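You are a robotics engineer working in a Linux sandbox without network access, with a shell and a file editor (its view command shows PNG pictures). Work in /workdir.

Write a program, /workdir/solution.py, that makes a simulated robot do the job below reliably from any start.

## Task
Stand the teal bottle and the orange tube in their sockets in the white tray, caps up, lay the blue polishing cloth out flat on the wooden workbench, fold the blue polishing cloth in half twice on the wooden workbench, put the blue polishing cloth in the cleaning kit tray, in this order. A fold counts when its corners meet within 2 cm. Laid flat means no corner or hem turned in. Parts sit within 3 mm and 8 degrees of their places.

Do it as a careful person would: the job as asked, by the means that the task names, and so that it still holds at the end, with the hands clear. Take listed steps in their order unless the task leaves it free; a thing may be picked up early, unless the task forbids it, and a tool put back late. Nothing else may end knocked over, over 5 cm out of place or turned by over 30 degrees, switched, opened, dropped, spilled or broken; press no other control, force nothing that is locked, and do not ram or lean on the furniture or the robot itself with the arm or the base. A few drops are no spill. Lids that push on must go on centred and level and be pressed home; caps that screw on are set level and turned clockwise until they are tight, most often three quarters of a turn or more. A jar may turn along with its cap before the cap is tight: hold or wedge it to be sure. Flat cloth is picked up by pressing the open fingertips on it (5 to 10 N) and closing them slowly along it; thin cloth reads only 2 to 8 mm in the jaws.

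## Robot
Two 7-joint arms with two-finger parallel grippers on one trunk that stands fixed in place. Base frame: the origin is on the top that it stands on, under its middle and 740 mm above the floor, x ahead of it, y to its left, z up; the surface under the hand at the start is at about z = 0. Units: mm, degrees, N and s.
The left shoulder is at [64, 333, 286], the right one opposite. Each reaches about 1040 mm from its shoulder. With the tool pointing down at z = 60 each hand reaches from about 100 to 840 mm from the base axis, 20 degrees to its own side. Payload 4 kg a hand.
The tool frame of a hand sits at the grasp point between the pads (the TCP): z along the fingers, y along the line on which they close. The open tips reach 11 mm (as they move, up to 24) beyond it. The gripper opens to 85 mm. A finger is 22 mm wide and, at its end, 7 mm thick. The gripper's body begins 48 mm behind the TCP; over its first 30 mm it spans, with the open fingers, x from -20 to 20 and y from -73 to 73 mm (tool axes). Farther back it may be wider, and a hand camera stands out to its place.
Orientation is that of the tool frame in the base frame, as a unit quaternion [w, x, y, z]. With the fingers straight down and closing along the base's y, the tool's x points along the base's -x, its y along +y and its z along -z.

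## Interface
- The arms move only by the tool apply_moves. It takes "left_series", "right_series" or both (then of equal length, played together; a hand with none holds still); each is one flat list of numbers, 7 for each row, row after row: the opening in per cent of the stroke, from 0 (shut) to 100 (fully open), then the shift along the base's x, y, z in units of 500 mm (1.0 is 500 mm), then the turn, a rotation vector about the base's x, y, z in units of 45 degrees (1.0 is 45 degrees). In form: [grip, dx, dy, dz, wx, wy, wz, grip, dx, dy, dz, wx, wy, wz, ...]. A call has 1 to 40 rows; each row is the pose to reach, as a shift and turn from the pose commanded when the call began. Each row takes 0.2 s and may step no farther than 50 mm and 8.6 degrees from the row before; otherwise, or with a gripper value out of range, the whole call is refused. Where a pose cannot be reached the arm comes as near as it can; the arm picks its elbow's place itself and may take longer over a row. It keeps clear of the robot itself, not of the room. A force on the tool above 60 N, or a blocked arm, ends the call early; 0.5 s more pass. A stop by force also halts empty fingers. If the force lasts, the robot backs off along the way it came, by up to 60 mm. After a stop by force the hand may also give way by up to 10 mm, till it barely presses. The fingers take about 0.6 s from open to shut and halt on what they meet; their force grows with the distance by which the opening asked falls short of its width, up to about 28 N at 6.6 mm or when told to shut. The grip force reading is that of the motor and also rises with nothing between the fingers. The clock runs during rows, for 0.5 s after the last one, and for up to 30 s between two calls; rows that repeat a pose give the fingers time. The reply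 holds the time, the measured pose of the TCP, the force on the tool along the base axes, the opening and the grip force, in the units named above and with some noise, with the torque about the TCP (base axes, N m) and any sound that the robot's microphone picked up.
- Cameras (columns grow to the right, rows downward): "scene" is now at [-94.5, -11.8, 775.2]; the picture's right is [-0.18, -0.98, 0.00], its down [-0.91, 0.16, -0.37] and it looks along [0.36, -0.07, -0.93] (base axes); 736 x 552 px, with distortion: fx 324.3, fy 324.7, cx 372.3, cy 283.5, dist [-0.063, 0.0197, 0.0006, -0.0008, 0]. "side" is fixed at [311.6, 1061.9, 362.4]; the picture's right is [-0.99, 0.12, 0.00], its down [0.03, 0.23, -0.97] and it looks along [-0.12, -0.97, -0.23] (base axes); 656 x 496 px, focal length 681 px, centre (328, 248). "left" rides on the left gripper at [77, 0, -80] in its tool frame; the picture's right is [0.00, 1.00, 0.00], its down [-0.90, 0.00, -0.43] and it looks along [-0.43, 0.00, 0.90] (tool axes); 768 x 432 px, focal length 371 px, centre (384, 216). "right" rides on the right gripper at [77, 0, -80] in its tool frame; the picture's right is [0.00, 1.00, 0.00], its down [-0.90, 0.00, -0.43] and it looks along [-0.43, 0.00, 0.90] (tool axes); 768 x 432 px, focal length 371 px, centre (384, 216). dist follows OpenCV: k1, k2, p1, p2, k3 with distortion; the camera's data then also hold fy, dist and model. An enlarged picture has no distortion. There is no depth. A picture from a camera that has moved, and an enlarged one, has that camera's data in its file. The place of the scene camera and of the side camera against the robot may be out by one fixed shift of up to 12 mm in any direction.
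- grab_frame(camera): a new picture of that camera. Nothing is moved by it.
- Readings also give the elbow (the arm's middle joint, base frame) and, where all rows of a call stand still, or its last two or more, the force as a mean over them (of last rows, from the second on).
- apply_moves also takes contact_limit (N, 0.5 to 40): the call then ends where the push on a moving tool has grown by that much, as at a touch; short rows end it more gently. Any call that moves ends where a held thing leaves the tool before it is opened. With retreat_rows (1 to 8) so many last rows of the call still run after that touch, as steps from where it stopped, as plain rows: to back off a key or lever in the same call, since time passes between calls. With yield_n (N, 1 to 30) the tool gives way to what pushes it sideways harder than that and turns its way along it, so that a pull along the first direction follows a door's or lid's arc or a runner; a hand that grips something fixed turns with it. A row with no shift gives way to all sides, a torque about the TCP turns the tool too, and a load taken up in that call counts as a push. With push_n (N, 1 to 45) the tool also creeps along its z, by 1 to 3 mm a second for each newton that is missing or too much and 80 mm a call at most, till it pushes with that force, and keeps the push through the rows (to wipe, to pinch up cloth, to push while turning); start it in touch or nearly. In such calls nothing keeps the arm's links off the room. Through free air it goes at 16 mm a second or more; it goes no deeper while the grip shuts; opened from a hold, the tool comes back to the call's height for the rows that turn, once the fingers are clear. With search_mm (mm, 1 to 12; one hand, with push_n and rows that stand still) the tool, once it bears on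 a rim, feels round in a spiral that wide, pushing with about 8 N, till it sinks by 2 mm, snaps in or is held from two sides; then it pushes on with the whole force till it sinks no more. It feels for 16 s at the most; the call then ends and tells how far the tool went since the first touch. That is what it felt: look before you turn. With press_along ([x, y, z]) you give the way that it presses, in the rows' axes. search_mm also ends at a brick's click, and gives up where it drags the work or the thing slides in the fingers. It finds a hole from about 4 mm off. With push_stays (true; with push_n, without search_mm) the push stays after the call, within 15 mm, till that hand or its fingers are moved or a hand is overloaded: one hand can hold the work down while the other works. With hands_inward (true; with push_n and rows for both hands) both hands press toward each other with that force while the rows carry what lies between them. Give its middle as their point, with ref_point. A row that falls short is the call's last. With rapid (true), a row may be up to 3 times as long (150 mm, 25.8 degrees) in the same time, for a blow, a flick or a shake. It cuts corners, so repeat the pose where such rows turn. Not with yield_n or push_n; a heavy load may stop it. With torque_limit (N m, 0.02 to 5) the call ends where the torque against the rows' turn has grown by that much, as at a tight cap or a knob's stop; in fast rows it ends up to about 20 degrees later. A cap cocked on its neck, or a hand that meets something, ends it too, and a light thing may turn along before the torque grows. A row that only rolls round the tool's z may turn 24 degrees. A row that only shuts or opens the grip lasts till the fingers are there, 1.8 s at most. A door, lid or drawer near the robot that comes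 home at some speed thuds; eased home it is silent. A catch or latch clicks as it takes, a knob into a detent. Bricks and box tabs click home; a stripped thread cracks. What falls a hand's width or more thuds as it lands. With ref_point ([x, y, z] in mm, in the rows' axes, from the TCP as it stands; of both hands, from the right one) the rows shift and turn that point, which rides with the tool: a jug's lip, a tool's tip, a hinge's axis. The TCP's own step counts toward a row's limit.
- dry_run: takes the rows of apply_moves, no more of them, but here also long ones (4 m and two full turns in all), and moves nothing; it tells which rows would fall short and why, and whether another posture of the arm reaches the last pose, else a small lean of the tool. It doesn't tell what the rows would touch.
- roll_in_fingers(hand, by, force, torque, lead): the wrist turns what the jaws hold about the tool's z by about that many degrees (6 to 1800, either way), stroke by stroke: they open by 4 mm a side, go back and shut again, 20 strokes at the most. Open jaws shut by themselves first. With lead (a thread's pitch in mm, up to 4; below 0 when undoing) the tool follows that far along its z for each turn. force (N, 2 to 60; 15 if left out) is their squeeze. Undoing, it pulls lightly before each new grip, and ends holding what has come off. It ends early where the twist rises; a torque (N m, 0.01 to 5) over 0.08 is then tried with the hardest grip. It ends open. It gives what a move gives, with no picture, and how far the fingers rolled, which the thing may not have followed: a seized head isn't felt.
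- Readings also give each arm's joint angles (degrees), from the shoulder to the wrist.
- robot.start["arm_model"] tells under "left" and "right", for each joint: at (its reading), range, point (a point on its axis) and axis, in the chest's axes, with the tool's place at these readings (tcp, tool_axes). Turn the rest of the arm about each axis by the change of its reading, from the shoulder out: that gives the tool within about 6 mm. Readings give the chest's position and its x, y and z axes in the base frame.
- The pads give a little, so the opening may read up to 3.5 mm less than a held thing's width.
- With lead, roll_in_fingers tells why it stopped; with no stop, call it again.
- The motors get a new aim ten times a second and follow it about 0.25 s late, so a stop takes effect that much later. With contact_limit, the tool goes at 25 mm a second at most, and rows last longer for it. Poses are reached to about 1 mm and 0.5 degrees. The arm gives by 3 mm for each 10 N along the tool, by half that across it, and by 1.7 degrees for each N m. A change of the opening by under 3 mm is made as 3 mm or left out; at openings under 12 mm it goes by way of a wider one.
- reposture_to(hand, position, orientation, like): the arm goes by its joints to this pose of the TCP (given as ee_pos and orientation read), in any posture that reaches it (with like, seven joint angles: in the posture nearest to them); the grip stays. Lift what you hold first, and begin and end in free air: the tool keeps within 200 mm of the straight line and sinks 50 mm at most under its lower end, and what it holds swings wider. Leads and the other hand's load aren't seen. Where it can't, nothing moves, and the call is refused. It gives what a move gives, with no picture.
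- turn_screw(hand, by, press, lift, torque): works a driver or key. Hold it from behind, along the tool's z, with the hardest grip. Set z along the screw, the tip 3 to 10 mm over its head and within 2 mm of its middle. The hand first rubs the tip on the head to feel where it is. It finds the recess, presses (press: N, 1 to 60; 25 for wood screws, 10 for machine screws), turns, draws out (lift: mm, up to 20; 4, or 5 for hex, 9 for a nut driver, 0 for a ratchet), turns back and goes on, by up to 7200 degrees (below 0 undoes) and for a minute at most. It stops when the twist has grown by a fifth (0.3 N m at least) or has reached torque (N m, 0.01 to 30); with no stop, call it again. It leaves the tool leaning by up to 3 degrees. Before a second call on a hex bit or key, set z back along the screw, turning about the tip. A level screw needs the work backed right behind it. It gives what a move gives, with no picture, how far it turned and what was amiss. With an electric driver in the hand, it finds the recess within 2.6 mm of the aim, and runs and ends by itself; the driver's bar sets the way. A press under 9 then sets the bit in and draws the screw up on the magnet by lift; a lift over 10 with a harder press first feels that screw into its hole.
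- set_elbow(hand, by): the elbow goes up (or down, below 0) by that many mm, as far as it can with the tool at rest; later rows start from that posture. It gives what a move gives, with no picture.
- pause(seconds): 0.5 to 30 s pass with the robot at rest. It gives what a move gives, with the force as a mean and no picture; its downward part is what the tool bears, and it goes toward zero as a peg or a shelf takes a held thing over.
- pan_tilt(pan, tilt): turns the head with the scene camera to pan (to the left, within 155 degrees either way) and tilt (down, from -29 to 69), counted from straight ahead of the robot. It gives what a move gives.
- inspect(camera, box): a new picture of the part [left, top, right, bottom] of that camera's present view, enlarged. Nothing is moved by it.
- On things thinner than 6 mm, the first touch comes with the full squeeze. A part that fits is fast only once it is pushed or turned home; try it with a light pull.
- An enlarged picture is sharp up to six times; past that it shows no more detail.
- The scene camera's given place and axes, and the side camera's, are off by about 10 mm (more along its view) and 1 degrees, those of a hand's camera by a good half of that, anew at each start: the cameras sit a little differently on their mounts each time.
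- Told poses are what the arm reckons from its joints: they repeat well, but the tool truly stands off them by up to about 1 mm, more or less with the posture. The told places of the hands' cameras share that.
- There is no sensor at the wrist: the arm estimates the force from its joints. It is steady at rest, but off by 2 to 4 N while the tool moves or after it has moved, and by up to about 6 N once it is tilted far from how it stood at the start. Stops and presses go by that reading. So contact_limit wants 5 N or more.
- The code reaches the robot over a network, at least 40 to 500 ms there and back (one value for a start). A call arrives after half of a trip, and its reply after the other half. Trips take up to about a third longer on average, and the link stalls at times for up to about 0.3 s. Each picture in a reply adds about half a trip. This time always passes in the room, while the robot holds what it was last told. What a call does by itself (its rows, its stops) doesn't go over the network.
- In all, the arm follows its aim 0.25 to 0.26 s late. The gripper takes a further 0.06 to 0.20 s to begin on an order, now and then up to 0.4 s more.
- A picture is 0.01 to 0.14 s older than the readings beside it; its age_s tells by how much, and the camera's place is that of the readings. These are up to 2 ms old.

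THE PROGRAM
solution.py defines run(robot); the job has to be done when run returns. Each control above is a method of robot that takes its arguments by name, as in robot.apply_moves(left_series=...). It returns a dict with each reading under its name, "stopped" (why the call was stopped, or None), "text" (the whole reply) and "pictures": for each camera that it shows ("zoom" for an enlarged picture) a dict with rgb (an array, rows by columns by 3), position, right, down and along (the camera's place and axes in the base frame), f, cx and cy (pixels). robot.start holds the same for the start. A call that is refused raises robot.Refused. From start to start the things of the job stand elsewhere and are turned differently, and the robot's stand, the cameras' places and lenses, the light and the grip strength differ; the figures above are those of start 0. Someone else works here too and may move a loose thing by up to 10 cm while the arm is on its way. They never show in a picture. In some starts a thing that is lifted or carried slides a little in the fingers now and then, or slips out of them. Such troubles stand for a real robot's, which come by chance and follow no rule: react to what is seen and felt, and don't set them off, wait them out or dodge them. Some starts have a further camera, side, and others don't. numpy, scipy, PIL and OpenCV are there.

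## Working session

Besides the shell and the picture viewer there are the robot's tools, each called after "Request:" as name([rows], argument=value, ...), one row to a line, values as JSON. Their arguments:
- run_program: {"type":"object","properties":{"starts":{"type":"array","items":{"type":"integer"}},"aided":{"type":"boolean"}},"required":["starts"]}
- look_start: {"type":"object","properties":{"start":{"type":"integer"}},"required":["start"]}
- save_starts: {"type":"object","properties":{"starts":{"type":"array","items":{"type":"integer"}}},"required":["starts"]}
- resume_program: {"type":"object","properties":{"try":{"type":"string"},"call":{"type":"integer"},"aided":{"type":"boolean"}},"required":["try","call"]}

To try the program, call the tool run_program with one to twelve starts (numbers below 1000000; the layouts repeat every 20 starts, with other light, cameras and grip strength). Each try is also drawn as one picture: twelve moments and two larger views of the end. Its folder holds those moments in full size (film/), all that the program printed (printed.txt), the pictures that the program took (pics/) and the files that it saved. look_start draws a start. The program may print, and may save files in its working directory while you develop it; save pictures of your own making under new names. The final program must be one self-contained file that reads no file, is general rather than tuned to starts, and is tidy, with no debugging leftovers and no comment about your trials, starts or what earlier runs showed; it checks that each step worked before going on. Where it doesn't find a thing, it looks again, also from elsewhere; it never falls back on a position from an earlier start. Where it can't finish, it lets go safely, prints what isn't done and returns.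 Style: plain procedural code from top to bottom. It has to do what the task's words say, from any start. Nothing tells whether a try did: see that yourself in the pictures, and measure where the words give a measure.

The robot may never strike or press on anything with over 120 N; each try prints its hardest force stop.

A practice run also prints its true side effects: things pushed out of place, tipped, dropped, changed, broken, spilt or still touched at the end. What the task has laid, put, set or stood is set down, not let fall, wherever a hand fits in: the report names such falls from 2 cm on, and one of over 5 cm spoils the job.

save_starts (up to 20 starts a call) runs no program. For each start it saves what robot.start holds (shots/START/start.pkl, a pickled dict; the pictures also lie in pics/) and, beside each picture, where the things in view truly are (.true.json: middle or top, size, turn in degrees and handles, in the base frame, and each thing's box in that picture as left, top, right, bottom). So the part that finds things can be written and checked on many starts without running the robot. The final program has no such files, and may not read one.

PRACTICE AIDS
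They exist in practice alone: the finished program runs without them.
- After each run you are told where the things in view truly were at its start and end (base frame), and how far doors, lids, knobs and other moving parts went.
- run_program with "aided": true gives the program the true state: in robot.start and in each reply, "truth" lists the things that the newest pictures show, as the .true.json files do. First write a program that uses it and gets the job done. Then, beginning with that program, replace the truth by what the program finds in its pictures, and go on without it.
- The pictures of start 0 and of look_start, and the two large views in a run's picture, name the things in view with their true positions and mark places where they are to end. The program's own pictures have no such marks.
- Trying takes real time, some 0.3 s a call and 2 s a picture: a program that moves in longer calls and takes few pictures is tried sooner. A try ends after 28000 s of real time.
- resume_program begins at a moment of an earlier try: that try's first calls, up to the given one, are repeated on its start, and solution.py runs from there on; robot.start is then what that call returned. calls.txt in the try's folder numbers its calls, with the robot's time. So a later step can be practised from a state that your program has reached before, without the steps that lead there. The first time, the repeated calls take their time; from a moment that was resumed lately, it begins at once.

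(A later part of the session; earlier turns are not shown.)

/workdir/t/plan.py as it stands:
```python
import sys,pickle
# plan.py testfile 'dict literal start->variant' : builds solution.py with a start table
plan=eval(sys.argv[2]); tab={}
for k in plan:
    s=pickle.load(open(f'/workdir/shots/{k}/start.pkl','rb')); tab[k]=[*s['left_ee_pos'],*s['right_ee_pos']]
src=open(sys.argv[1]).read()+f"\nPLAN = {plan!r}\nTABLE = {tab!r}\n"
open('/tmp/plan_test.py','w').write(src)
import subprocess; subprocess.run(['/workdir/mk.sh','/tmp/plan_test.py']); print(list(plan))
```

```bash
cd /workdir && cat src/d_cloth.py
```

```text
# -------------------------------------------------------- seeing the cloth

def see_cloth(view, z=2.0):
    """The outline of the cloth."""
    rgb, cells = overhead(view, view["position"] + 400 * view["axes"][:, 2], 450, z, 1.0)
    found = patches(morph(coloured(rgb, "blue"), cv2.MORPH_OPEN, 3), 4000)
    if not found:
        return None
    contour = max(cv2.findContours(found[0].astype(np.uint8), cv2.RETR_EXTERNAL, cv2.CHAIN_APPROX_NONE)[0], key=len)
    return cells[contour[:, 0, 1], contour[:, 0, 0]]


def see_wall(view):
    """Notes where the bench ends at the wall, if the picture shows it."""
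    rgb, cells = overhead(view, (720, view["position"][1] + 120), 120, 0, 2.0)
    wood = np.nonzero(coloured(rgb, "wood").mean(1) > 0.5)[0]
    if len(wood) > 10 and wood[-1] < len(rgb) - 15 and rgb[wood[-1] + 12].any(1).mean() > 0.8:
        state["wall"] = cells[wood[-1], 0, 0]


def overview(place):
    """Parks the left hand and sees the cloth's outline from above with the right one."""
    others = [(420, 60), (420, -130), (420, 200), (300, 60)]
    for _ in range(7):
        place = np.clip(place, (280, -330), (520, 200))
        p, r = viewpoint(at(place - 48 * LEFT, 0), -90, -36, 400)
        travel({"right": [leg("right", p, r, STROKE)],
                "left": [leg("left", [330, max(370, place[1] + 300), 180], attitude(20), STROKE)]})
        view = look()
        see_wall(view)
        outline = see_cloth(view)
        if outline is None and not others:
            break
        middle = others.pop(0) if outline is None else np.clip(rectangle(outline)[0], (280, -330), (520, 200))
        if outline is not None and np.linalg.norm(middle - place) < 55:
            return outline
        place = middle
    raise Trouble("the cloth was not found")


def fit_line(points):
    """A point and the direction of the line through these points, and their scatter about it."""
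    middle = points.mean(0)
    _, spread, axes = np.linalg.svd(points - middle, full_matrices=False)
    return middle, axes[0], spread[-1] / np.sqrt(len(points))


def meeting(a, b):
    return a[0] + a[1] * np.linalg.lstsq(np.c_[a[1], -b[1]], b[0] - a[0], rcond=None)[0][0]


def quadrilateral(outline):
    """Where the outline's four sides meet: far left, near left, near right and far right."""
    middle, axis, _, _ = rectangle(outline)
    lines = []
    for angle in wrap(heading(axis), 90) + np.arange(4) * 90:
        out, along = (outline - middle) @ toward(angle), (outline - middle) @ toward(angle + 90)
        side = outline[(out > 0) & (np.abs(along) < 0.75 * along.max())]
        lines.append(fit_line(side if len(side) > 5 else outline[out > 0]))
    return np.array([meeting(lines[i], lines[(i + 1) % 4]) for i in range(4)])


def outermost(outline, guess, a, b):
    """The corner of the tightest right angle, open against a and b, round the outline near the guess."""
    distances = np.linalg.norm(outline - guess, axis=1)
    near = outline[distances < distances.min() + 30]
    return np.linalg.solve([a, b], [np.percentile(near @ a, 95), np.percentile(near @ b, 95)])


def free_corners(outline):
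    """The sharp right angles of an outline, best first: their flaw, tip and heading into the cloth."""
    found = []
    for i, point in enumerate(outline):
        edges = [fit_line(outline[(i + way * np.arange(3, 28)) % len(outline)]) for way in (1, -1)]
        a, b = (edge[1] * np.sign(edge[1] @ (edge[0] - point)) for edge in edges)
        if abs(a @ b) < 0.6:
            tip, inward = meeting(*edges), unit(a + b)
            if depth_in(outline, tip + 15 * inward) > 0:
                flaw = edges[0][2] + edges[1][2] + 4 * abs(a @ b) + np.linalg.norm(tip - point) / 3
                found.append((flaw, tip, heading(inward)))
    corners = []
    for corner in sorted(found, key=lambda corner: corner[0]):
        if all(np.linalg.norm(corner[1] - other[1]) > 40 for other in corners):
            corners.append(corner)
    return corners


def shape_of(outline):
    """What the outline shows: the cloth "flat", in "half", in "quarters" or "crumpled"."""
    corners = quadrilateral(outline)
    sides = np.linalg.norm(corners - np.roll(corners, 1, 0), axis=1) / CLOTH
    missing = max(np.linalg.norm(outline - corner, axis=1).min() for corner in corners)
    print('shape', np.round(sides * CLOTH), round(missing), 'wall', round(state["wall"])) #DBG
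    whole, halved = np.abs(sides - 1) < 0.09, np.abs(sides - 0.49) < 0.11
    if np.all(np.abs(sides - 1) < 0.05) and missing < 24:
        return "flat"
    if whole[::2].all() and halved[1::2].all() and missing < 25:
        return "half"
    if halved.all() and missing < 30:
        return "quarters"
    return "crumpled"


def unmoved(outline, spot):
    """Whether the right camera still finds the cloth's outline round this spot where it was."""
    rgb, cells = overhead(look(), spot, 42, 3, 3.0)
    depth = np.array([depth_in(outline, cell) for cell in cells.reshape(-1, 2)])
    wrong = np.where(depth > 0, coloured(rgb, "wood").ravel(), coloured(rgb, "blue").ravel())
    print('  unmoved %.3f' % np.mean(wrong & (np.abs(depth) > 8))) #DBG
    return np.mean(wrong & (np.abs(depth) > 8)) < 0.06


# ------------------------------------------------------- handling the cloth

def hover(outline, tips, axes, widths):
    """Brings the open hands over their spots and makes sure that the cloth is still under them."""
    travel({hand: [tip_leg(hand, at(tips[hand], 60), axes[hand], widths[hand])] for hand in tips})
    if "right" in tips and not unmoved(outline, tips["right"][:2]):
        raise Trouble("the cloth has been moved")


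def gather(rows, push):
    """Plays rows that close pressed fingers on the cloth. A pleat that gives way between them is no slip."""
    try:
        play(rows, push_n=push)
    except Slip:
        play({hand: [(*pose(hand), 0)] * 3 for hand in rows}, push_n=push)


def pinch(outline, spots, axes, width, push):
    """Presses the open fingertips on the cloth and closes them evenly along it."""
    hover(outline, spots, axes, dict.fromkeys(spots, width))
    hands = list(spots)
    for width in (width, width + 6):
        travel({hand: [tip_leg(hand, at(spots[hand], z), axes[hand], width) for z in (14, 7)] for hand in hands})
        openings = [width] * 4 + [0.7 * width, 0.4 * width] + [0] * 3
        gather({hand: [(*pose(hand), opening) for opening in openings] for hand in hands}, push)
        hands = [hand for hand in hands if not holding(hand)]
        if not hands:
            return
        print('missed', hands) #DBG
        travel({hand: [tip_leg(hand, at(spots[hand], 25), axes[hand], width)] for hand in hands})
    raise Trouble("the fingers took up no cloth")


def nip(outline, edges, inward, depths, axes, push, roll, thickness):
    """Takes up all layers at an edge: one finger stays on the cloth, the other rolls in from the bare bench."""
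    def place(hand, opening):
        r = tipped(axes[hand], -inward, np.degrees(np.arctan2(roll, max(opening, 14) + 7)))
        outward = unit(np.cross(r[:, 2], np.cross(at(-inward, 0), r[:, 2])))
        return at(edges[hand] + depths[hand] * inward, 0) + outward * opening / 2, r

    widths = {hand: depths[hand] + 7 + roll for hand in edges}
    first = {hand: place(hand, widths[hand]) for hand in edges}
    hover(outline, {hand: first[hand][0] for hand in edges}, {hand: first[hand][1] for hand in edges}, widths)
    travel({hand: [tip_leg(hand, first[hand][0] + (9 + roll / 2) * UP, first[hand][1])] for hand in edges})
    asked = [1, 1, 1, 1, 0.8, 0.6, 0.4, 0.24, 0, 0, 0]
    reached = [1, 1, 1, 0.8, 0.6, 0.4, 0.24, 0.1, 0.1, 0.1, 0.1]
    rows = {hand: [] for hand in edges}
    for hand in edges:
        origin = pose(hand)[0] + 14 * first[hand][1][:, 2] - first[hand][0]
        for share, lagging in zip(asked, reached):
            tip, r = place(hand, lagging * widths[hand])
            rows[hand].append((origin + tip - 14 * r[:, 2], r, share * widths[hand]))
    gather(rows, push)
    print('held', [gap(hand) for hand in edges]) #DBG
    for _ in range(3):
        # A hem caught crosswise keeps the pads apart; it works itself upright when they bite again.
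        wedged = [hand for hand in edges if gap(hand) > thickness]
        if wedged:
            gather({hand: [tip_leg(hand, tip_of(hand), pose(hand)[1], opening) for opening in (20, 20, 20, 0, 0, 0)]
                    for hand in wedged}, push / 2)
            print('chewed', [gap(hand) for hand in edges]) #DBG
    if not all(holding(hand) for hand in edges):
        raise Trouble("the fingers took up no cloth")


def let_go(axes, way, opening):
    """Opens the fingers on the laid cloth and draws them out of it."""
    set_fingers(axes, opening)
    travel({hand: [leg(hand, pose(hand)[0] - 30 * pose(hand)[1][:, 2] + at(8 * way, 0)),
                   leg(hand, at(pose(hand)[0][:2] + 25 * way, 110), axes[hand])] for hand in axes})


def smooth(ends, axes, way, floor=0.0):
    """Strokes the top layers out to these ends: one finger holds them while the other opens away from it."""
    def stroke(hand, short, z, opening):
        return tip_leg(hand, at(ends[hand] - short * way, floor + z), tipped(axes[hand], way, -4), opening)

    travel({hand: [stroke(hand, 72, 55, 0), stroke(hand, 72, 4, 0)] for hand in ends}, 160.0)
    play({hand: [stroke(hand, 72 - opening / 2, 4 + opening / 29, opening) for opening in np.arange(1, 10) * 80 / 9]
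          for hand in ends})
    travel({hand: [stroke(hand, 32, 50, 80), stroke(hand, 10, 55, 0)] for hand in ends})
    dbg_report('opened') #DBG
    r = tipped(axes["right"], way, 15)
    travel({"right": [tip_leg("right", at(ends["right"] - 4 * way, floor + z), r, 0) for z in (35, 2, 2, 2, 2, 55)]}, 100.0)


def work_middle():
    """The line on the bench, beside the tray, along which the cloth is worked."""
    return float(np.clip(state["tray"]["middle"][1] + 420, 20, 45))


def spread(outline):
    """Lifts the cloth by two corners, lets it hang out and lays it by drawing it forward over the bench."""
    corners = free_corners(outline)
    print('  corners', [(round(f, 1), *np.round(p), round(b)) for f, p, b in corners[:4]]) #DBG
    pairs = [dict(left=a, right=b) for a in corners for b in corners
             if a[1][1] > b[1][1] and 130 < np.linalg.norm(a[1] - b[1]) < 1.05 * CLOTH]
    if pairs:
        chosen = min(pairs, key=lambda pair: sum(flaw - tip[0] / 100 for flaw, tip, _ in pair.values()))
    else:
        tip = outline[outline[:, 0].argmax()]
        chosen = dict(right=corners[0] if corners else (0, tip, heading(outline.mean(0) - tip)))
    spots, first, last = {}, {}, {}
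    for hand, (_, tip, inward) in chosen.items():
        inward += V['twist'][hand] #DBG
        spots[hand] = tip + 7 * toward(inward)
        yaw = SIDE[hand] * (wrap(SIDE[hand] * inward + 90 - 20, 180) + 20)
        first[hand] = attitude(yaw)
        last[hand] = attitude(yaw + wrap(-SIDE[hand] * 45 - yaw, 180))
    pinch(outline, spots, first, 54, 8)
    middle, half = work_middle(), CLOTH / 2 - 20

    def hold(hand, x, z, tilt, slant=0.0):
        across, sag = half * toward(slant)
        tip = [x, middle + SIDE[hand] * across, z - 2 * sag * (hand == "right")]
        return tip_leg(hand, tip, turn([0.3 * slant, 0, 0]) @ tipped(last[hand], AHEAD, tilt))

    travel({hand: [leg(hand, at(pose(hand)[0], 110)), hold(hand, 320, 200, 20), hold(hand, 200, 282, 38)]
            for hand in spots}, 150.0)
    # Hanging askew for a moment takes some of the skew out of the weave.
    travel({hand: [hold(hand, 200, 312, 45, V['slant'])] * V['dwell'] + [hold(hand, 200, 282, 38)] for hand in spots}, 150.0)
    path = ((295, 238, 26), (470, 62, 8), (525, 28, V['tilt'] / 2), (545, 26, V['tilt']))
    travel({hand: [hold(hand, *point) for point in path] for hand in spots}, 130.0)
    set_fingers(spots, 40)
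    travel({hand: [leg(hand, at(pose(hand)[0], 80))] for hand in spots})
    return np.array([425, middle])


def fold_once(outline):
    """Lifts the flat cloth by the ends of its middle line, so that it hangs in half, and lays it toward the robot."""
    far_left, near_left, near_right, far_right = quadrilateral(outline)
    across, ahead = unit(near_left - near_right), unit(far_left - near_left + far_right - near_right)
    near_left, near_right = outermost(outline, near_left, -ahead, across), outermost(outline, near_right, -ahead, -across)
    print('  near', I(near_left), I(near_right)) #DBG
    across = unit(near_left - near_right)
    middle = (near_left + near_right) / 2 + CLOTH / 2 * ahead
    spots = {hand: middle + SIDE[hand] * (CLOTH / 2 - V['i1']) * across for hand in HANDS}
    pinch(outline, spots, {hand: attitude(heading(across) - 90 + SIDE[hand] * 90) for hand in HANDS}, V['w1'], 9)
    more = (68 - V['w1']) / 2
    dbg_pinched() #DBG
    axes = {hand: attitude(SIDE[hand] * 90) for hand in HANDS}
    crease = np.array([360.0, work_middle()])

    def hold(hand, short, z, tilt):
        tip = crease + (short - more) * AHEAD + SIDE[hand] * (CLOTH / 2 - V['i1']) * LEFT
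        return tip_leg(hand, at(tip, z + more * min(z, 120) / 120), tipped(axes[hand], -AHEAD, tilt))

    travel({hand: [tip_leg(hand, at(tip_of(hand), 137 + more), pose(hand)[1]), hold(hand, 207 + more, 132, 18)] for hand in HANDS}, 140.0)
    path = ((97 + more, 98, 18), (47 + more / 2, 58, 15), (15, 24, 15), (0, 7, 15))
    travel({hand: [hold(hand, *point) for point in path] for hand in HANDS}, 110.0)
    dbg_report('half held') #DBG
    let_go(axes, -AHEAD / 2, 30)
    return crease + 58 * AHEAD


def fold_again(outline):
    """Takes the strip's left end at both its corners, turns it over onto the right end and smooths it."""
    far_left, near_left, near_right, far_right = quadrilateral(outline)
    way = unit(far_right - far_left)
    out = toward(heading(way) + 90)
    axes = {"right": attitude(heading(out) - 180, 2), "left": attitude(heading(out), 8)}
    edges = {"right": outermost(outline, far_left, -way, out) - V['side'] * out}
    apart = max(92.0, (edges["right"] - near_left) @ out - 20)
    edges["left"] = near_left + ((edges["right"] - near_left) @ out - apart) * out
    ends = {"right": outermost(outline, far_right, way, out) - (V['side'] - 3) * out - V['short'] * way}
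    ends["left"] = near_right + ((ends["right"] - near_right) @ out - apart) * out
    print('  apart %d' % apart) #DBG
    depths = {"right": V['depth'], "left": 41}
    travel({"right": [leg("right", at(edges["right"] + 220 * way, 170), attitude(-150))],
            "left": [leg("left", at(edges["left"] - 100 * way - 25 * out, 150), attitude(10))]})
    nip(outline, edges, way, depths, axes, 9, 1.5, 5.5)
    dbg_report('nipped') #DBG

    def hold(hand, share, z, turned):
        first, last = edges[hand] + (depths[hand] - 2) * way, ends[hand] - {"right": 41, "left": 38}[hand] * way
        r = tipped(axes[hand], way, turned * {"right": 55, "left": 31}[hand])
        return tip_leg(hand, at(first + share * (last - first), z), r)

    path = ((0.04, 30, 0), (0.2, 68, 0.1), (0.45, 84, 0.45), (0.7, 72, 0.8), (0.9, 42, 0.93), (1, 21, 1))
    travel({hand: [hold(hand, *point) for point in path] for hand in HANDS}, 125.0)
    dbg_report('laid') #DBG
    set_fingers(HANDS, 24)
    travel({hand: [leg(hand, pose(hand)[0] + at(25 * way, 6)), leg(hand, pose(hand)[0] + at(45 * way, 30)),
                   tip_leg(hand, at(ends[hand] - 50 * way, 65), axes[hand], 0)] for hand in HANDS}, 110.0)
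    smooth({"right": ends["right"] + 2 * out, "left": ends["left"] + 4 * out}, axes, way)
    travel({"left": [leg("left", at(ends["left"] - 340 * way - 20 * out, 150), attitude(20), STROKE)],
            "right": [leg("right", at(ends["right"], 170), attitude(-140), STROKE)]})
    return ends["right"] - 70 * way - 50 * out


def put_away(outline):
    """Takes all layers at the far hem, carries the cloth hanging and lays it in the tray by drawing it forward."""
    far_left, _, _, far_right = quadrilateral(outline)
    along = unit(far_left - far_right)
    lead, way = toward(heading(along) - 90), toward(heading(state["tray"]["axis"]) - 90)
    corner = outermost(outline, far_right, lead, -along)
    hands, depth = V['hands'], V['D']
    asides = {"right": V['centre'], "left": max(V['centre'] + 92, (far_left - corner) @ along - 26)}
    edges, first, last = {}, {}, {}
    for hand in hands:
        edge = corner + asides[hand] * along
        beside = outline[(np.abs((outline - edge) @ along) < 14) & ((outline - edge) @ lead > -40)]
        edges[hand] = edge + lead * (np.percentile(beside @ lead, 80) - edge @ lead)
        lean = {"right": 2, "left": 6}[hand] * (len(hands) - 1)
        first[hand], last[hand] = (attitude(heading(v) - SIDE[hand] * 90 * (1 if len(hands) > 1 else -1), lean) for v in (lead, way))

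    def lift(hand, back, z, tilt=0):
        return tip_leg(hand, at(edges[hand] - back * lead, z), tipped(first[hand], lead, tilt), 0)

    def hold(hand, short, z, tilt):
        tip = compartment() + (52 - short) * way + (asides[hand] - 70) * state["tray"]["axis"]
        return tip_leg(hand, at(tip, z), tipped(last[hand], way, tilt), 0)

    carry = {hand: [lift(hand, depth + 10, 50, 8), lift(hand, depth + 60, 115, 20), lift(hand, depth + 90, 158, 25),
                    hold(hand, V['back'], 158, 25)] for hand in hands}
    path = ((V['back'], 124, 25), (75, 92, 22), (35, 55, 14), (10, 26, 5), (0, FLOOR + V['z'], V['rt']))
    lay = {hand: [hold(hand, *point) for point in path] for hand in hands}
    swing({hand: lift(hand, depth / 2, 120)[:2] + (depth + 10,) for hand in hands},
          {hand: [lift(hand, depth / 2, 0)] + carry[hand] + lay[hand] for hand in hands})
    nip(outline, edges, -lead, dict.fromkeys(hands, depth), first, 10, V['roll'], 8.5)
    dbg_report('  nipped') #DBG
    travel(carry, 140.0)
    dbg_hang() #DBG
    travel(lay, 100.0)
    dbg_report('  laid') #DBG
    set_fingers(hands, 34)
    travel({hand: [leg(hand, pose(hand)[0] - 45 * pose(hand)[1][:, 2]), raised(leg(hand, pose(hand)[0]))] for hand in hands}, 150.0)
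    if "left" in hands:
        swing({"left": leg("left", [330, 200, 190], upright("left"), STROKE)})
    return compartment()
```

```bash
cd /workdir && python3 t/plan.py t/r4.py "{41:dict(slant=45),42:dict(slant=45,hands=('right','left'),centre=36),43:dict(hands=('right','left'),centre=36,dwell=10,rt=8),45:dict(slant=45,centre=70),46:dict(slant=55,hands=('right','left'),centre=28),48:dict(slant=55,centre=36),49:dict(slant=45,dwell=10,hands=('right','left'),centre=36,rt=5),56:dict(slant=45,dwell=10,rt=-15),57:dict(slant=45,hands=('right','left'),centre=36),52:dict(slant=55,centre=60,D=45),24:'parts',55:'parts'}"; cd /tmp && timeout 300 python3 /workdir/t/fake7.py 49 2>&1 | tail -8
```

```text
[41, 42, 43, 45, 46, 48, 49, 56, 57, 52, 24, 55]
quarters x 0 0 0 0 y 0 0 0 0 z 13 13 13 13 = 0 / 0 t126
held [2.3, 2.3]
== put_away 32
reach 73
shape [140. 140. 140. 140.] 0 wall 738
True
in tray x 0 0 0 0 y 0 0 0 0 z 13 13 13 13 = 0 / 0 t163
END 163 (1.1, 'right', 143) rep 9 elbows 11 troubles 0
```

Request:
run_program(starts=[41,42,43,45,46,48,49,56,57,52,24,55], aided=true)

```text
start 41: the program ran to its end; ended at 147 s after 77 calls; force stops 0; side effects: none; picture: runs/040_start41/film.png
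truly, at the start (base frame, mm): teal mist bottle middle [442.0, -202.0, 16.0], turned -94.0 degrees; orange swab tube middle [330.0, -205.0, 9.0], turned 0.0 degrees; blue polishing cloth middle [364.0, 90.0, 16.0], its own corners [[296.0, 162.0, 13.0], [351.0, 89.0, 1.0], [385.0, -76.0, 1.0], [431.0, 176.0, 1.0]], 36% lying open; wooden workbench top [339.0, -135.0, 0.0], turned 90.0 degrees; cleaning kit tray top [340.0, -353.0, 4.0], turned 90.0 degrees; cleaning kit tray middle [340.0, -385.0, 15.0], turned -90.0 degrees
truly, at the end (base frame, mm): teal mist bottle middle [437.0, -232.0, 16.0], turned -102.0 degrees; orange swab tube middle [308.0, -205.0, 9.0], turned -178.0 degrees; blue polishing cloth middle [342.0, -349.0, 12.0], its own corners [[414.0, -397.0, 27.0], [406.0, -285.0, 5.0], [414.0, -423.0, 5.0], [411.0, -411.0, 26.0]], 25% lying open; wooden workbench top [339.0, -135.0, 0.0], turned 90.0 degrees; cleaning kit tray top [340.0, -353.0, 4.0], turned 90.0 degrees; cleaning kit tray middle [340.0, -385.0, 15.0], turned -90.0 degrees; purple t-shirt middle [469.0, -717.0, 44.0], its own corners (two of the hem, then the upper outer ends) [[562.0, -709.0, 4.0], [458.0, -736.0, 2.0], [549.0, -589.0, 12.0], [537.0, -777.0, 1.0]], the middle of its top edge [358.0, -686.0, 4.0], 12% lying open
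V {'slant': 45}
shape [289. 289. 290. 292.] 21 wall 742
flat 293 185 1 293 -107 6 581 -109 1 568 171 1 sides 275 292 288 280 open 0.96 top 12.0
pinched far-near L -2 (125 127) R 1 (128 127)
shape [299. 146. 290. 147.] 9 wall 742
half L -6 -8 1 R 1 -2 0 at 481 184 477 -110
held [3.4, 1.9]
nipped x 6 0 1 0 y 260 0 -2 260 z 3 1 1 9 = 262 / 262 t98
shape [149. 149. 145. 145.] 4 wall 742
quarters x -1 0 1 0 y 2 0 -6 2 z 17 1 1 15 = 8 / 18 t122
held [7.2]
reach 103
False
in tray x 8 0 8 5 y -112 0 -138 -126 z 27 5 5 26 = 138 / 138 t147

start 42: the program ran to its end; ended at 167 s after 63 calls; force stops 0; side effects: none; picture: runs/040_start42/film.png
truly, at the start (base frame, mm): teal mist bottle middle [444.0, -187.0, 16.0], turned -95.0 degrees; orange swab tube middle [330.0, -205.0, 9.0], turned 0.0 degrees; blue polishing cloth middle [364.0, 90.0, 16.0], its own corners [[296.0, 162.0, 13.0], [351.0, 89.0, 1.0], [385.0, -77.0, 1.0], [431.0, 175.0, 1.0]], 36% lying open; wooden workbench top [339.0, -135.0, 0.0], turned 90.0 degrees; cleaning kit tray top [340.0, -354.0, 4.0], turned 90.0 degrees
truly, at the end (base frame, mm): teal mist bottle middle [437.0, -232.0, 16.0], turned -101.0 degrees; orange swab tube middle [330.0, -205.0, 9.0], turned 0.0 degrees; blue polishing cloth middle [397.0, -76.0, 4.0], its own corners [[474.0, -129.0, 14.0], [455.0, -140.0, 1.0], [478.0, -135.0, 1.0], [475.0, -130.0, 2.0]], 26% lying open; wooden workbench top [339.0, -135.0, 0.0], turned 90.0 degrees; cleaning kit tray top [340.0, -354.0, 4.0], turned 90.0 degrees; cleaning kit tray middle [340.0, -385.0, 15.0], turned -90.0 degrees
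V {'slant': 45, 'hands': ('right', 'left'), 'centre': 36}
shape [285. 287. 288. 291.] 17 wall 742
flat 298 204 5 283 -89 6 565 -109 9 569 174 2 sides 273 293 283 283 open 0.96 top 15.0
pinched far-near L -4 (121 126) R 0 (105 106)
shape [292. 145. 293. 146.] 15 wall 742
half L 1 -1 0 R 16 -1 4 at 475 173 451 -119
held [3.2, 2.7]
nipped x 22 0 18 17 y 257 0 1 258 z 1 1 5 15 = 258 / 258 t127
shape [147. 150. 148. 144.] 16 wall 742
quarters x 19 0 23 20 y 11 0 5 10 z 14 1 1 2 = 23 / 25 t156
TROUBLE an arm has no posture for its next pose

start 43: the program ran to its end; ended at 174 s after 68 calls; force stops 0; side effects: none; picture: runs/040_start43/film.png
truly, at the start (base frame, mm): teal mist bottle middle [437.0, -155.0, 16.0], turned -85.0 degrees; orange swab tube middle [330.0, -155.0, 9.0], turned 0.0 degrees; blue polishing cloth middle [364.0, 140.0, 16.0], its own corners [[296.0, 212.0, 13.0], [351.0, 139.0, 1.0], [385.0, -26.0, 1.0], [430.0, 226.0, 1.0]], 36% lying open; wooden workbench top [339.0, -85.0, 0.0], turned 90.0 degrees; cleaning kit tray top [340.0, -303.0, 4.0], turned 90.0 degrees; cleaning kit tray middle [340.0, -335.0, 15.0], turned -90.0 degrees
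truly, at the end (base frame, mm): teal mist bottle middle [436.0, -184.0, 16.0], turned 91.0 degrees; orange swab tube middle [330.0, -155.0, 9.0], turned 0.0 degrees; blue polishing cloth middle [412.0, -40.0, 4.0], its own corners [[492.0, -89.0, 15.0], [486.0, -89.0, 1.0], [484.0, -101.0, 1.0], [493.0, -96.0, 8.0]], 26% lying open; wooden workbench top [339.0, -85.0, 0.0], turned 90.0 degrees; cleaning kit tray top [340.0, -304.0, 4.0], turned 90.0 degrees; cleaning kit tray middle [340.0, -335.0, 15.0], turned -90.0 degrees
V {'hands': ('right', 'left'), 'centre': 36, 'dwell': 10, 'rt': 8}
shape [288. 291. 288. 288.] 11 wall 742
flat 297 206 1 289 -83 7 567 -99 1 575 183 1 sides 279 289 279 282 open 0.97 top 13.0
pinched far-near L -3 (124 128) R 0 (125 125)
shape [306. 148. 289. 144.] 11 wall 742
half L 1 -14 0 R -4 -11 0 at 475 201 478 -92
held [4.0, 6.0]
chewed [4.0, 3.2]
nipped x -4 0 -3 -5 y 254 0 -11 256 z 1 1 1 29 = 267 / 268 t133
shape [157. 149. 143. 152.] 9 wall 742
quarters x 6 0 -2 7 y 0 0 -12 -7 z 15 1 1 8 = 14 / 20 t163
TROUBLE an arm has no posture for its next pose

start 45: the program ran to its end; ended at 155 s after 79 calls; force stops 0; side effects: none; picture: runs/040_start45/film.png
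truly, at the start (base frame, mm): teal mist bottle middle [422.0, -195.0, 16.0], turned -93.0 degrees; orange swab tube middle [330.0, -205.0, 9.0], turned 0.0 degrees; blue polishing cloth middle [364.0, 90.0, 16.0], its own corners [[296.0, 162.0, 13.0], [351.0, 89.0, 1.0], [385.0, -76.0, 1.0], [431.0, 176.0, 1.0]], 36% lying open; wooden workbench top [339.0, -135.0, 0.0], turned 90.0 degrees; cleaning kit tray top [340.0, -353.0, 4.0], turned 90.0 degrees; cleaning kit tray middle [340.0, -385.0, 15.0], turned -90.0 degrees
truly, at the end (base frame, mm): teal mist bottle middle [419.0, -234.0, 16.0], turned 89.0 degrees; orange swab tube middle [297.0, -206.0, 9.0], turned -178.0 degrees; blue polishing cloth middle [328.0, -289.0, 19.0], its own corners [[430.0, -395.0, 12.0], [369.0, -207.0, 1.0], [366.0, -233.0, 1.0], [430.0, -394.0, 10.0]], 34% lying open; wooden workbench top [339.0, -135.0, 0.0], turned 90.0 degrees; cleaning kit tray top [340.0, -353.0, 4.0], turned 90.0 degrees; cleaning kit tray middle [340.0, -385.0, 15.0], turned -90.0 degrees; purple t-shirt middle [469.0, -717.0, 44.0], its own corners (two of the hem, then the upper outer ends) [[562.0, -709.0, 4.0], [458.0, -736.0, 2.0], [549.0, -589.0, 12.0], [537.0, -777.0, 1.0]], the middle of its top edge [358.0, -686.0, 4.0], 12% lying open
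V {'slant': 45, 'centre': 70}
shape [288. 291. 288. 290.] 9 wall 744
flat 289 188 1 286 -101 7 572 -110 1 572 172 1 sides 283 289 286 282 open 0.97 top 10.0
pinched far-near L 5 (125 119) R -1 (127 128)
shape [302. 146. 294. 146.] 9 wall 744
half L 3 -10 1 R -1 -9 0 at 470 190 478 -101
held [2.8, 10.0]
chewed [2.8, 10.0]
chewed [2.8, 2.4]
nipped x -5 0 0 -4 y 253 0 -9 252 z 2 1 1 29 = 262 / 262 t107
shape [160. 148. 145. 151.] 8 wall 744
quarters x 4 0 0 6 y 5 0 -11 1 z 14 1 1 3 = 16 / 21 t130
held [6.8]
reach 163
False
in tray x 61 0 -3 61 y -188 0 -26 -187 z 12 1 1 10 = 197 / 197 t155

start 46: the program ran to its end; ended at 239 s after 83 calls; force stops 0; side effects: none; picture: runs/040_start46/film.png
truly, at the start (base frame, mm): teal mist bottle middle [459.0, -197.0, 16.0], turned -87.0 degrees; orange swab tube middle [330.0, -205.0, 9.0], turned 0.0 degrees; blue polishing cloth middle [364.0, 90.0, 16.0], its own corners [[296.0, 162.0, 13.0], [351.0, 89.0, 1.0], [385.0, -76.0, 1.0], [431.0, 176.0, 1.0]], 36% lying open; wooden workbench top [339.0, -135.0, 0.0], turned 90.0 degrees; cleaning kit tray top [340.0, -353.0, 4.0], turned 90.0 degrees; cleaning kit tray middle [340.0, -385.0, 15.0], turned -90.0 degrees
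truly, at the end (base frame, mm): teal mist bottle middle [460.0, -230.0, 16.0], turned 90.0 degrees; orange swab tube middle [326.0, -205.0, 9.0], turned 0.0 degrees; blue polishing cloth middle [348.0, -344.0, 12.0], its own corners [[413.0, -415.0, 26.0], [393.0, -280.0, 5.0], [412.0, -426.0, 6.0], [417.0, -421.0, 11.0]], 25% lying open; wooden workbench top [339.0, -135.0, 0.0], turned 90.0 degrees; cleaning kit tray top [340.0, -353.0, 4.0], turned 90.0 degrees; cleaning kit tray middle [340.0, -385.0, 15.0], turned -90.0 degrees; purple t-shirt middle [469.0, -717.0, 44.0], its own corners (two of the hem, then the upper outer ends) [[562.0, -709.0, 4.0], [458.0, -736.0, 2.0], [549.0, -589.0, 12.0], [537.0, -777.0, 1.0]], the middle of its top edge [358.0, -686.0, 4.0], 12% lying open
V {'slant': 55, 'hands': ('right', 'left'), 'centre': 28}
shape [288. 288. 288. 290.] 12 wall 746
flat 297 205 2 282 -86 10 567 -98 1 570 175 1 sides 275 291 285 273 open 0.97 top 15.0
pinched far-near L -5 (121 127) R -1 (125 127)
shape [297. 144. 293. 146.] 9 wall 746
half L -1 -10 1 R -2 -4 0 at 477 187 479 -105
held [3.6, 6.5]
chewed [3.6, 2.9]
nipped x -2 0 -1 -13 y 257 0 -4 256 z 3 1 1 11 = 261 / 261 t125
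shape [149. 148. 146. 147.] 6 wall 746
quarters x -2 0 -1 0 y -5 0 -7 -2 z 16 1 1 11 = 7 / 15 t151
held [6.0, 3.1]
reach 89
shape [165. 147. 149. 132.] 16 wall 746
True
in tray x 20 0 19 24 y -135 0 -146 -141 z 26 5 6 11 = 147 / 147 t238

start 48: the program ran to its end; ended at 170 s after 80 calls; force stops 0; side effects: none; picture: runs/040_start48/film.png
truly, at the start (base frame, mm): teal mist bottle middle [463.0, -199.0, 16.0], turned -87.0 degrees; orange swab tube middle [330.0, -205.0, 9.0], turned 0.0 degrees; blue polishing cloth middle [364.0, 90.0, 16.0], its own corners [[296.0, 162.0, 13.0], [351.0, 89.0, 1.0], [385.0, -76.0, 1.0], [431.0, 176.0, 1.0]], 36% lying open; wooden workbench top [339.0, -135.0, 0.0], turned 90.0 degrees; cleaning kit tray top [340.0, -353.0, 4.0], turned 90.0 degrees; cleaning kit tray middle [340.0, -385.0, 15.0], turned -90.0 degrees
truly, at the end (base frame, mm): teal mist bottle middle [463.0, -231.0, 16.0], turned -90.0 degrees; orange swab tube middle [309.0, -217.0, 9.0], turned -158.0 degrees; blue polishing cloth middle [333.0, -298.0, 19.0], its own corners [[415.0, -417.0, 21.0], [397.0, -208.0, 2.0], [417.0, -203.0, 6.0], [408.0, -397.0, 14.0]], 37% lying open; wooden workbench top [339.0, -135.0, 0.0], turned 90.0 degrees; cleaning kit tray top [340.0, -353.0, 4.0], turned 90.0 degrees; cleaning kit tray middle [340.0, -385.0, 15.0], turned -90.0 degrees; purple t-shirt middle [469.0, -717.0, 44.0], its own corners (two of the hem, then the upper outer ends) [[562.0, -709.0, 4.0], [458.0, -736.0, 2.0], [549.0, -589.0, 12.0], [537.0, -777.0, 1.0]], the middle of its top edge [358.0, -686.0, 4.0], 12% lying open
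V {'slant': 55, 'centre': 36}
shape [288. 288. 287. 291.] 13 wall 746
flat 298 207 1 282 -86 5 567 -98 1 571 177 1 sides 275 293 285 275 open 0.96 top 15.0
pinched far-near L 1 (124 123) R -3 (122 126)
shape [296. 146. 293. 145.] 10 wall 746
half L -1 -9 1 R 10 0 0 at 476 182 459 -113
held [6.9, 5.3]
chewed [4.0, 5.3]
nipped x 17 0 11 5 y 256 0 0 256 z 2 1 1 12 = 256 / 256 t115
shape [150. 148. 145. 149.] 5 wall 746
quarters x 14 0 11 10 y 1 0 1 7 z 18 1 1 10 = 14 / 22 t141
held [10.6]
chewed [10.6]
chewed [9.6]
chewed [2.3]
reach 165
False
in tray x 18 0 20 11 y -209 0 5 -189 z 21 2 6 14 = 214 / 214 t170

start 49: the program ran to its end; ended at 145 s after 62 calls; force stops 0; side effects: none; picture: runs/040_start49/film.png
truly, at the start (base frame, mm): teal mist bottle middle [476.0, -201.0, 16.0], turned -79.0 degrees; orange swab tube middle [330.0, -205.0, 9.0], turned 0.0 degrees; blue polishing cloth middle [364.0, 90.0, 16.0], its own corners [[296.0, 162.0, 13.0], [351.0, 89.0, 1.0], [385.0, -76.0, 1.0], [431.0, 176.0, 1.0]], 36% lying open; wooden workbench top [339.0, -135.0, 0.0], turned 90.0 degrees; cleaning kit tray top [340.0, -353.0, 4.0], turned 90.0 degrees; cleaning kit tray middle [340.0, -385.0, 15.0], turned -90.0 degrees
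truly, at the end (base frame, mm): teal mist bottle middle [480.0, -219.0, 16.0], turned -82.0 degrees; orange swab tube middle [330.0, -205.0, 9.0], turned 0.0 degrees; blue polishing cloth middle [400.0, -65.0, 4.0], its own corners [[472.0, -125.0, 14.0], [475.0, -117.0, 1.0], [473.0, -125.0, 1.0], [471.0, -124.0, 11.0]], 26% lying open; wooden workbench top [339.0, -135.0, 0.0], turned 90.0 degrees; cleaning kit tray top [340.0, -353.0, 4.0], turned 90.0 degrees; cleaning kit tray middle [340.0, -385.0, 15.0], turned -90.0 degrees
V {'slant': 45, 'dwell': 10, 'hands': ('right', 'left'), 'centre': 36, 'rt': 5}
shape [287. 287. 286. 291.] 12 wall 744
flat 297 204 1 281 -88 1 566 -100 1 568 176 2 sides 272 292 285 276 open 0.97 top 16.0
pinched far-near L -5 (122 127) R -6 (122 128)
shape [298. 145. 289. 144.] 12 wall 744
half L -7 -11 1 R -5 -6 0 at 481 185 475 -108
held [3.2, 4.4]
nipped x 5 0 -5 -9 y 253 0 -5 253 z 2 1 1 12 = 258 / 258 t109
shape [149. 148. 149. 144.] 4 wall 744
quarters x -3 0 -2 -4 y -8 0 -8 -7 z 14 1 1 11 = 8 / 15 t135
TROUBLE an arm has no posture for its next pose

start 56: the program ran to its end; ended at 164 s after 82 calls; force stops 0; side effects: none; picture: runs/040_start56/film.png
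truly, at the start (base frame, mm): teal mist bottle middle [467.0, -196.0, 16.0], turned -96.0 degrees; orange swab tube middle [330.0, -205.0, 9.0], turned 0.0 degrees; blue polishing cloth middle [364.0, 90.0, 16.0], its own corners [[296.0, 162.0, 13.0], [351.0, 89.0, 1.0], [385.0, -77.0, 1.0], [431.0, 175.0, 1.0]], 36% lying open; wooden workbench top [339.0, -135.0, 0.0], turned 90.0 degrees; cleaning kit tray top [340.0, -354.0, 4.0], turned 90.0 degrees
truly, at the end (base frame, mm): teal mist bottle middle [468.0, -231.0, 16.0], turned -90.0 degrees; orange swab tube middle [314.0, -205.0, 9.0], turned -175.0 degrees; blue polishing cloth middle [331.0, -311.0, 17.0], its own corners [[422.0, -396.0, 24.0], [377.0, -217.0, 17.0], [352.0, -231.0, 1.0], [425.0, -405.0, 14.0]], 35% lying open; wooden workbench top [339.0, -135.0, 0.0], turned 90.0 degrees; cleaning kit tray top [340.0, -353.0, 4.0], turned 90.0 degrees; cleaning kit tray middle [340.0, -385.0, 15.0], turned -90.0 degrees; purple t-shirt middle [468.0, -718.0, 44.0], its own corners (two of the hem, then the upper outer ends) [[562.0, -710.0, 4.0], [458.0, -737.0, 2.0], [549.0, -589.0, 12.0], [537.0, -777.0, 1.0]], the middle of its top edge [358.0, -686.0, 4.0], 12% lying open
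V {'slant': 45, 'dwell': 10, 'rt': -15}
shape [288. 287. 287. 292.] 11 wall 742
flat 307 211 5 284 -80 6 565 -110 10 577 174 2 sides 273 292 283 284 open 0.96 top 14.0
pinched far-near L 1 (126 124) R -4 (123 128)
shape [296. 145. 288. 147.] 8 wall 740
half L -6 -11 1 R -4 -8 7 at 480 184 479 -109
held [4.8, 8.4]
chewed [4.8, 8.4]
chewed [4.8, 8.8]
chewed [4.8, 8.4]
nipped x 2 0 -4 -7 y 259 0 -8 256 z 2 1 8 9 = 267 / 267 t111
shape [147. 147. 153. 157.] 13 wall 740
quarters x 10 0 -2 7 y 1 0 -9 1 z 17 1 5 15 = 15 / 19 t137
held [3.2]
reach 157
False
in tray x 45 0 -25 48 y -179 0 -14 -188 z 24 17 1 14 = 194 / 194 t163

start 57: the program ran to its end; ended at 159 s after 66 calls; force stops 0; side effects: none; picture: runs/040_start57/film.png
truly, at the start (base frame, mm): teal mist bottle middle [364.0, -238.0, 16.0], turned -89.0 degrees; orange swab tube middle [280.0, -255.0, 9.0], turned 0.0 degrees; blue polishing cloth middle [314.0, 40.0, 16.0], its own corners [[246.0, 112.0, 13.0], [301.0, 39.0, 1.0], [335.0, -127.0, 1.0], [381.0, 125.0, 1.0]], 36% lying open; wooden workbench top [289.0, -185.0, 0.0], turned 90.0 degrees; cleaning kit tray top [290.0, -404.0, 4.0], turned 90.0 degrees; cleaning kit tray middle [290.0, -435.0, 15.0], turned -90.0 degrees
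truly, at the end (base frame, mm): teal mist bottle middle [364.0, -238.0, 16.0], turned -89.0 degrees; orange swab tube middle [280.0, -255.0, 9.0], turned 0.0 degrees; blue polishing cloth middle [391.0, -83.0, 4.0], its own corners [[469.0, -126.0, 11.0], [456.0, -138.0, 1.0], [482.0, -133.0, 1.0], [479.0, -125.0, 8.0]], 27% lying open; wooden workbench top [289.0, -185.0, 0.0], turned 90.0 degrees; cleaning kit tray top [290.0, -404.0, 4.0], turned 90.0 degrees; cleaning kit tray middle [290.0, -435.0, 15.0], turned -90.0 degrees
V {'slant': 45, 'hands': ('right', 'left'), 'centre': 36}
shape [286. 288. 288. 291.] 9 wall 694
flat 297 189 2 284 -102 7 567 -122 1 571 163 2 sides 275 291 284 285 open 0.97 top 15.0
pinched far-near L -5 (122 128) R 11 (123 111)
shape [296. 143. 290. 148.] 10 wall 694
half L 0 -7 0 R 24 -6 0 at 474 163 447 -129
held [11.1, 4.8]
chewed [10.7, 4.8]
chewed [11.1, 4.8]
chewed [11.1, 4.8]
nipped x 24 0 26 30 y 255 0 -5 256 z 3 1 1 22 = 261 / 261 t122
shape [150. 147. 150. 148.] 6 wall 694
quarters x 13 0 26 23 y 12 0 5 13 z 11 1 1 8 = 26 / 27 t148
TROUBLE an arm has no posture for its next pose

start 52: the program ran to its end; ended at 158 s after 77 calls; force stops 0; side effects: none; picture: runs/040_start52/film.png
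truly, at the start (base frame, mm): teal mist bottle middle [436.0, -203.0, 16.0], turned -101.0 degrees; orange swab tube middle [330.0, -205.0, 9.0], turned 0.0 degrees; blue polishing cloth middle [364.0, 90.0, 16.0], its own corners [[296.0, 162.0, 13.0], [351.0, 89.0, 1.0], [385.0, -76.0, 1.0], [431.0, 176.0, 1.0]], 36% lying open; wooden workbench top [339.0, -135.0, 0.0], turned 90.0 degrees; cleaning kit tray top [340.0, -353.0, 4.0], turned 90.0 degrees; cleaning kit tray middle [340.0, -385.0, 15.0], turned -90.0 degrees
truly, at the end (base frame, mm): teal mist bottle middle [431.0, -227.0, 16.0], turned -105.0 degrees; orange swab tube middle [318.0, -206.0, 9.0], turned -1.0 degrees; blue polishing cloth middle [336.0, -302.0, 18.0], its own corners [[425.0, -378.0, 15.0], [377.0, -216.0, 8.0], [381.0, -232.0, 14.0], [433.0, -401.0, 14.0]], 34% lying open; wooden workbench top [339.0, -135.0, 0.0], turned 90.0 degrees; cleaning kit tray top [340.0, -353.0, 4.0], turned 90.0 degrees; cleaning kit tray middle [340.0, -385.0, 15.0], turned -90.0 degrees; purple t-shirt middle [469.0, -717.0, 44.0], its own corners (two of the hem, then the upper outer ends) [[562.0, -709.0, 4.0], [458.0, -736.0, 2.0], [549.0, -589.0, 12.0], [537.0, -777.0, 1.0]], the middle of its top edge [358.0, -686.0, 4.0], 12% lying open
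V {'slant': 55, 'centre': 60, 'D': 45}
shape [286. 285. 287. 295.] 9 wall 746
flat 296 203 2 283 -90 5 567 -107 1 569 179 1 sides 274 293 285 286 open 0.96 top 14.0
pinched far-near L -9 (120 129) R -2 (124 127)
shape [297. 144. 288. 147.] 12 wall 746
half L -3 -9 1 R -4 -7 0 at 478 188 478 -107
held [2.4, 3.5]
nipped x -1 0 -2 -3 y 255 0 -5 257 z 2 1 1 28 = 262 / 263 t110
shape [153. 149. 142. 152.] 12 wall 744
quarters x 10 0 -2 6 y -6 0 -7 -10 z 16 1 1 7 = 12 / 19 t134
held [10.3]
chewed [8.8]
chewed [4.4]
reach 159
False
in tray x 48 0 4 56 y -162 0 -16 -185 z 15 8 14 14 = 193 / 193 t158

start 24: the program ran to its end; ended at 292 s after 126 calls; force stops 0; side effects: kit bottle is still touched; picture: runs/040_start24/film.png
truly, at the start (base frame, mm): teal mist bottle middle [468.0, -188.0, 16.0], turned -97.0 degrees; orange swab tube middle [330.0, -205.0, 9.0], turned 0.0 degrees; blue polishing cloth middle [364.0, 90.0, 16.0], its own corners [[296.0, 162.0, 13.0], [351.0, 89.0, 1.0], [385.0, -76.0, 1.0], [431.0, 176.0, 1.0]], 36% lying open; wooden workbench top [339.0, -135.0, 0.0], turned 90.0 degrees; cleaning kit tray top [340.0, -353.0, 4.0], turned 90.0 degrees; cleaning kit tray middle [340.0, -385.0, 15.0], turned -90.0 degrees
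truly, at the end (base frame, mm): teal mist bottle middle [424.0, -199.0, 165.0], turned -96.0 degrees; orange swab tube middle [390.0, -488.0, 36.0], turned -39.0 degrees; blue polishing cloth middle [364.0, 90.0, 16.0], its own corners [[296.0, 162.0, 13.0], [351.0, 89.0, 1.0], [385.0, -76.0, 1.0], [431.0, 176.0, 1.0]], 36% lying open; wooden workbench top [339.0, -135.0, 0.0], turned 90.0 degrees; cleaning kit tray top [340.0, -354.0, 4.0], turned 90.0 degrees; cleaning kit tray middle [340.0, -386.0, 15.0], turned -90.0 degrees
V parts
Standing the orange part: stopped (right hand): the held thing left the tool; the commanded pose is now the measured one
Standing the orange part: the part has been moved
searched ent since the first touch: [2.1, -2.0, -26.0]
chest position: [0.1, -0.1, 285.9]
chest axes: [[1.0, 0.0, 0.0], [0.0, 1.0, 0.0], [0.0, 0.0, 1.0]]
head pan, tilt: [-10.9, 67.8]
stopped in row 2 (right hand): it sank and bears again, or is held from two sides; the commanded pose is now the measured one
left [ 1.7 -2.   0.6]
stands orange [0.25 1.  ]
stood orange 173.6
Standing the teal part: stopped (right hand): the held thing left the tool; the commanded pose is now the measured one
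TROUBLE

start 55: the program ran to its end; ended at 211 s after 129 calls; force stops 0; side effects: none; picture: runs/040_start55/film.png
truly, at the start (base frame, mm): teal mist bottle middle [464.0, -209.0, 16.0], turned -90.0 degrees; orange swab tube middle [330.0, -205.0, 9.0], turned 0.0 degrees; blue polishing cloth middle [364.0, 90.0, 16.0], its own corners [[296.0, 162.0, 13.0], [351.0, 89.0, 1.0], [385.0, -76.0, 1.0], [431.0, 176.0, 1.0]], 36% lying open; wooden workbench top [339.0, -135.0, 0.0], turned 90.0 degrees; cleaning kit tray top [340.0, -353.0, 4.0], turned 90.0 degrees; cleaning kit tray middle [340.0, -385.0, 15.0], turned -90.0 degrees
truly, at the end (base frame, mm): teal mist bottle middle [292.0, -356.0, 20.0], turned -15.0 degrees; orange swab tube middle [393.0, -485.0, 36.0], turned -19.0 degrees; blue polishing cloth middle [364.0, 90.0, 16.0], its own corners [[296.0, 162.0, 13.0], [351.0, 89.0, 1.0], [385.0, -76.0, 1.0], [431.0, 176.0, 1.0]], 36% lying open; wooden workbench top [339.0, -135.0, 0.0], turned 90.0 degrees; cleaning kit tray top [342.0, -351.0, 4.0], turned 90.0 degrees; cleaning kit tray middle [343.0, -383.0, 15.0], turned -90.0 degrees; purple t-shirt middle [469.0, -717.0, 44.0], its own corners (two of the hem, then the upper outer ends) [[562.0, -709.0, 4.0], [458.0, -736.0, 2.0], [549.0, -589.0, 12.0], [537.0, -777.0, 1.0]], the middle of its top edge [358.0, -686.0, 4.0], 12% lying open
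V parts
searched  went since the first touch: [3.1, 1.3, -24.9]
chest position: [0.0, 0.1, 285.7]
chest axes: [[1.0, 0.0, 0.0], [0.0, 1.0, 0.0], [0.0, 0.0, 1.0]]
head pan, tilt: [-11.5, 68.1]
stopped in row 2 (right hand): it sank and bears again, or is held from two sides; the commanded pose is now the measured one
left [3.1 0.8 0.3]
stands orange [0.21 1.  ]
stood orange 107.3
Standing the teal part: stopped (right hand): the held thing left the tool; the commanded pose is now the measured one
Standing the teal part: an arm has no posture for its next pose
Standing the teal part: an arm has no posture for its next pose
Standing the teal part: an arm has no posture for its next pose
Standing the teal part: an arm has no posture for its next pose
Standing the teal part: an arm has no posture for its next pose
Standing the teal part: an arm has no posture for its next pose
Standing the teal part: an arm has no posture for its next pose
stands teal [0.   0.34]
TROUBLE the teal part does not stand in its socket
```

```bash
cd /workdir
ls runs/040_start41 runs/040_start41/pics | head -60; grep -n "nipped\|hang\|laid" runs/040_start41/log.txt runs/040_start46/log.txt runs/040_start45/log.txt
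```

```text
runs/040_start41:
calls.txt
film
film.png
log.txt
pics
printed.txt
solution.py

runs/040_start41/pics:
000_left.json
000_left.png
000_right.json
000_right.png
000_scene.json
000_scene.png
000_side.json
000_side.png
015_right.json
015_right.png
018_right.json
018_right.png
037_right.json
037_right.png
039_right.json
039_right.png
044_right.json
044_right.png
055_right.json
055_right.png
061_right.json
061_right.png
064_right.json
064_right.png
080_right.json
080_right.png
083_right.json
083_right.png
088_right.json
088_right.png
090_scene.json
090_scene.png
091_right.json
091_right.png
093_right.json
093_right.png
098_right.json
098_right.png
runs/040_start41/log.txt:84:nipped x 6 0 1 0 y 260 0 -2 260 z 3 1 1 9 = 262 / 262 t98
runs/040_start41/log.txt:113:  nipped x -4 0 1 2 y 27 0 -5 10 z 23 1 1 25 = 32 / 39 t134
runs/040_start41/log.txt:121:  hang x -98 0 -100 -102 y -106 0 -140 -125 z 173 12 146 173 = 172 / 227 t139
runs/040_start41/log.txt:126:  laid x -10 0 -5 -10 y -101 0 -135 -119 z 32 5 5 35 = 135 / 135 t142
runs/040_start46/log.txt:84:nipped x -2 0 -1 -13 y 257 0 -4 256 z 3 1 1 11 = 261 / 261 t125
runs/040_start46/log.txt:117:  nipped x 2 0 2 12 y -11 0 -9 -1 z 31 0 11 13 = 14 / 32 t188
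runs/040_start46/log.txt:126:  hang x -47 0 -42 -36 y -172 0 -173 -165 z 184 31 158 155 = 178 / 234 t195
runs/040_start46/log.txt:131:  laid x -6 0 9 13 y -141 0 -137 -129 z 39 5 16 18 = 141 / 145 t199
runs/040_start45/log.txt:88:nipped x -5 0 0 -4 y 253 0 -9 252 z 2 1 1 29 = 262 / 262 t107
runs/040_start45/log.txt:117:  nipped x 3 0 6 12 y 11 0 -9 8 z 33 1 1 16 = 20 / 37 t142
runs/040_start45/log.txt:125:  hang x -65 0 8 -51 y -177 0 -6 -164 z 166 4 1 152 = 188 / 248 t147
runs/040_start45/log.txt:130:  laid x 37 0 -3 52 y -190 0 -26 -179 z 37 1 1 26 = 193 / 196 t150
```

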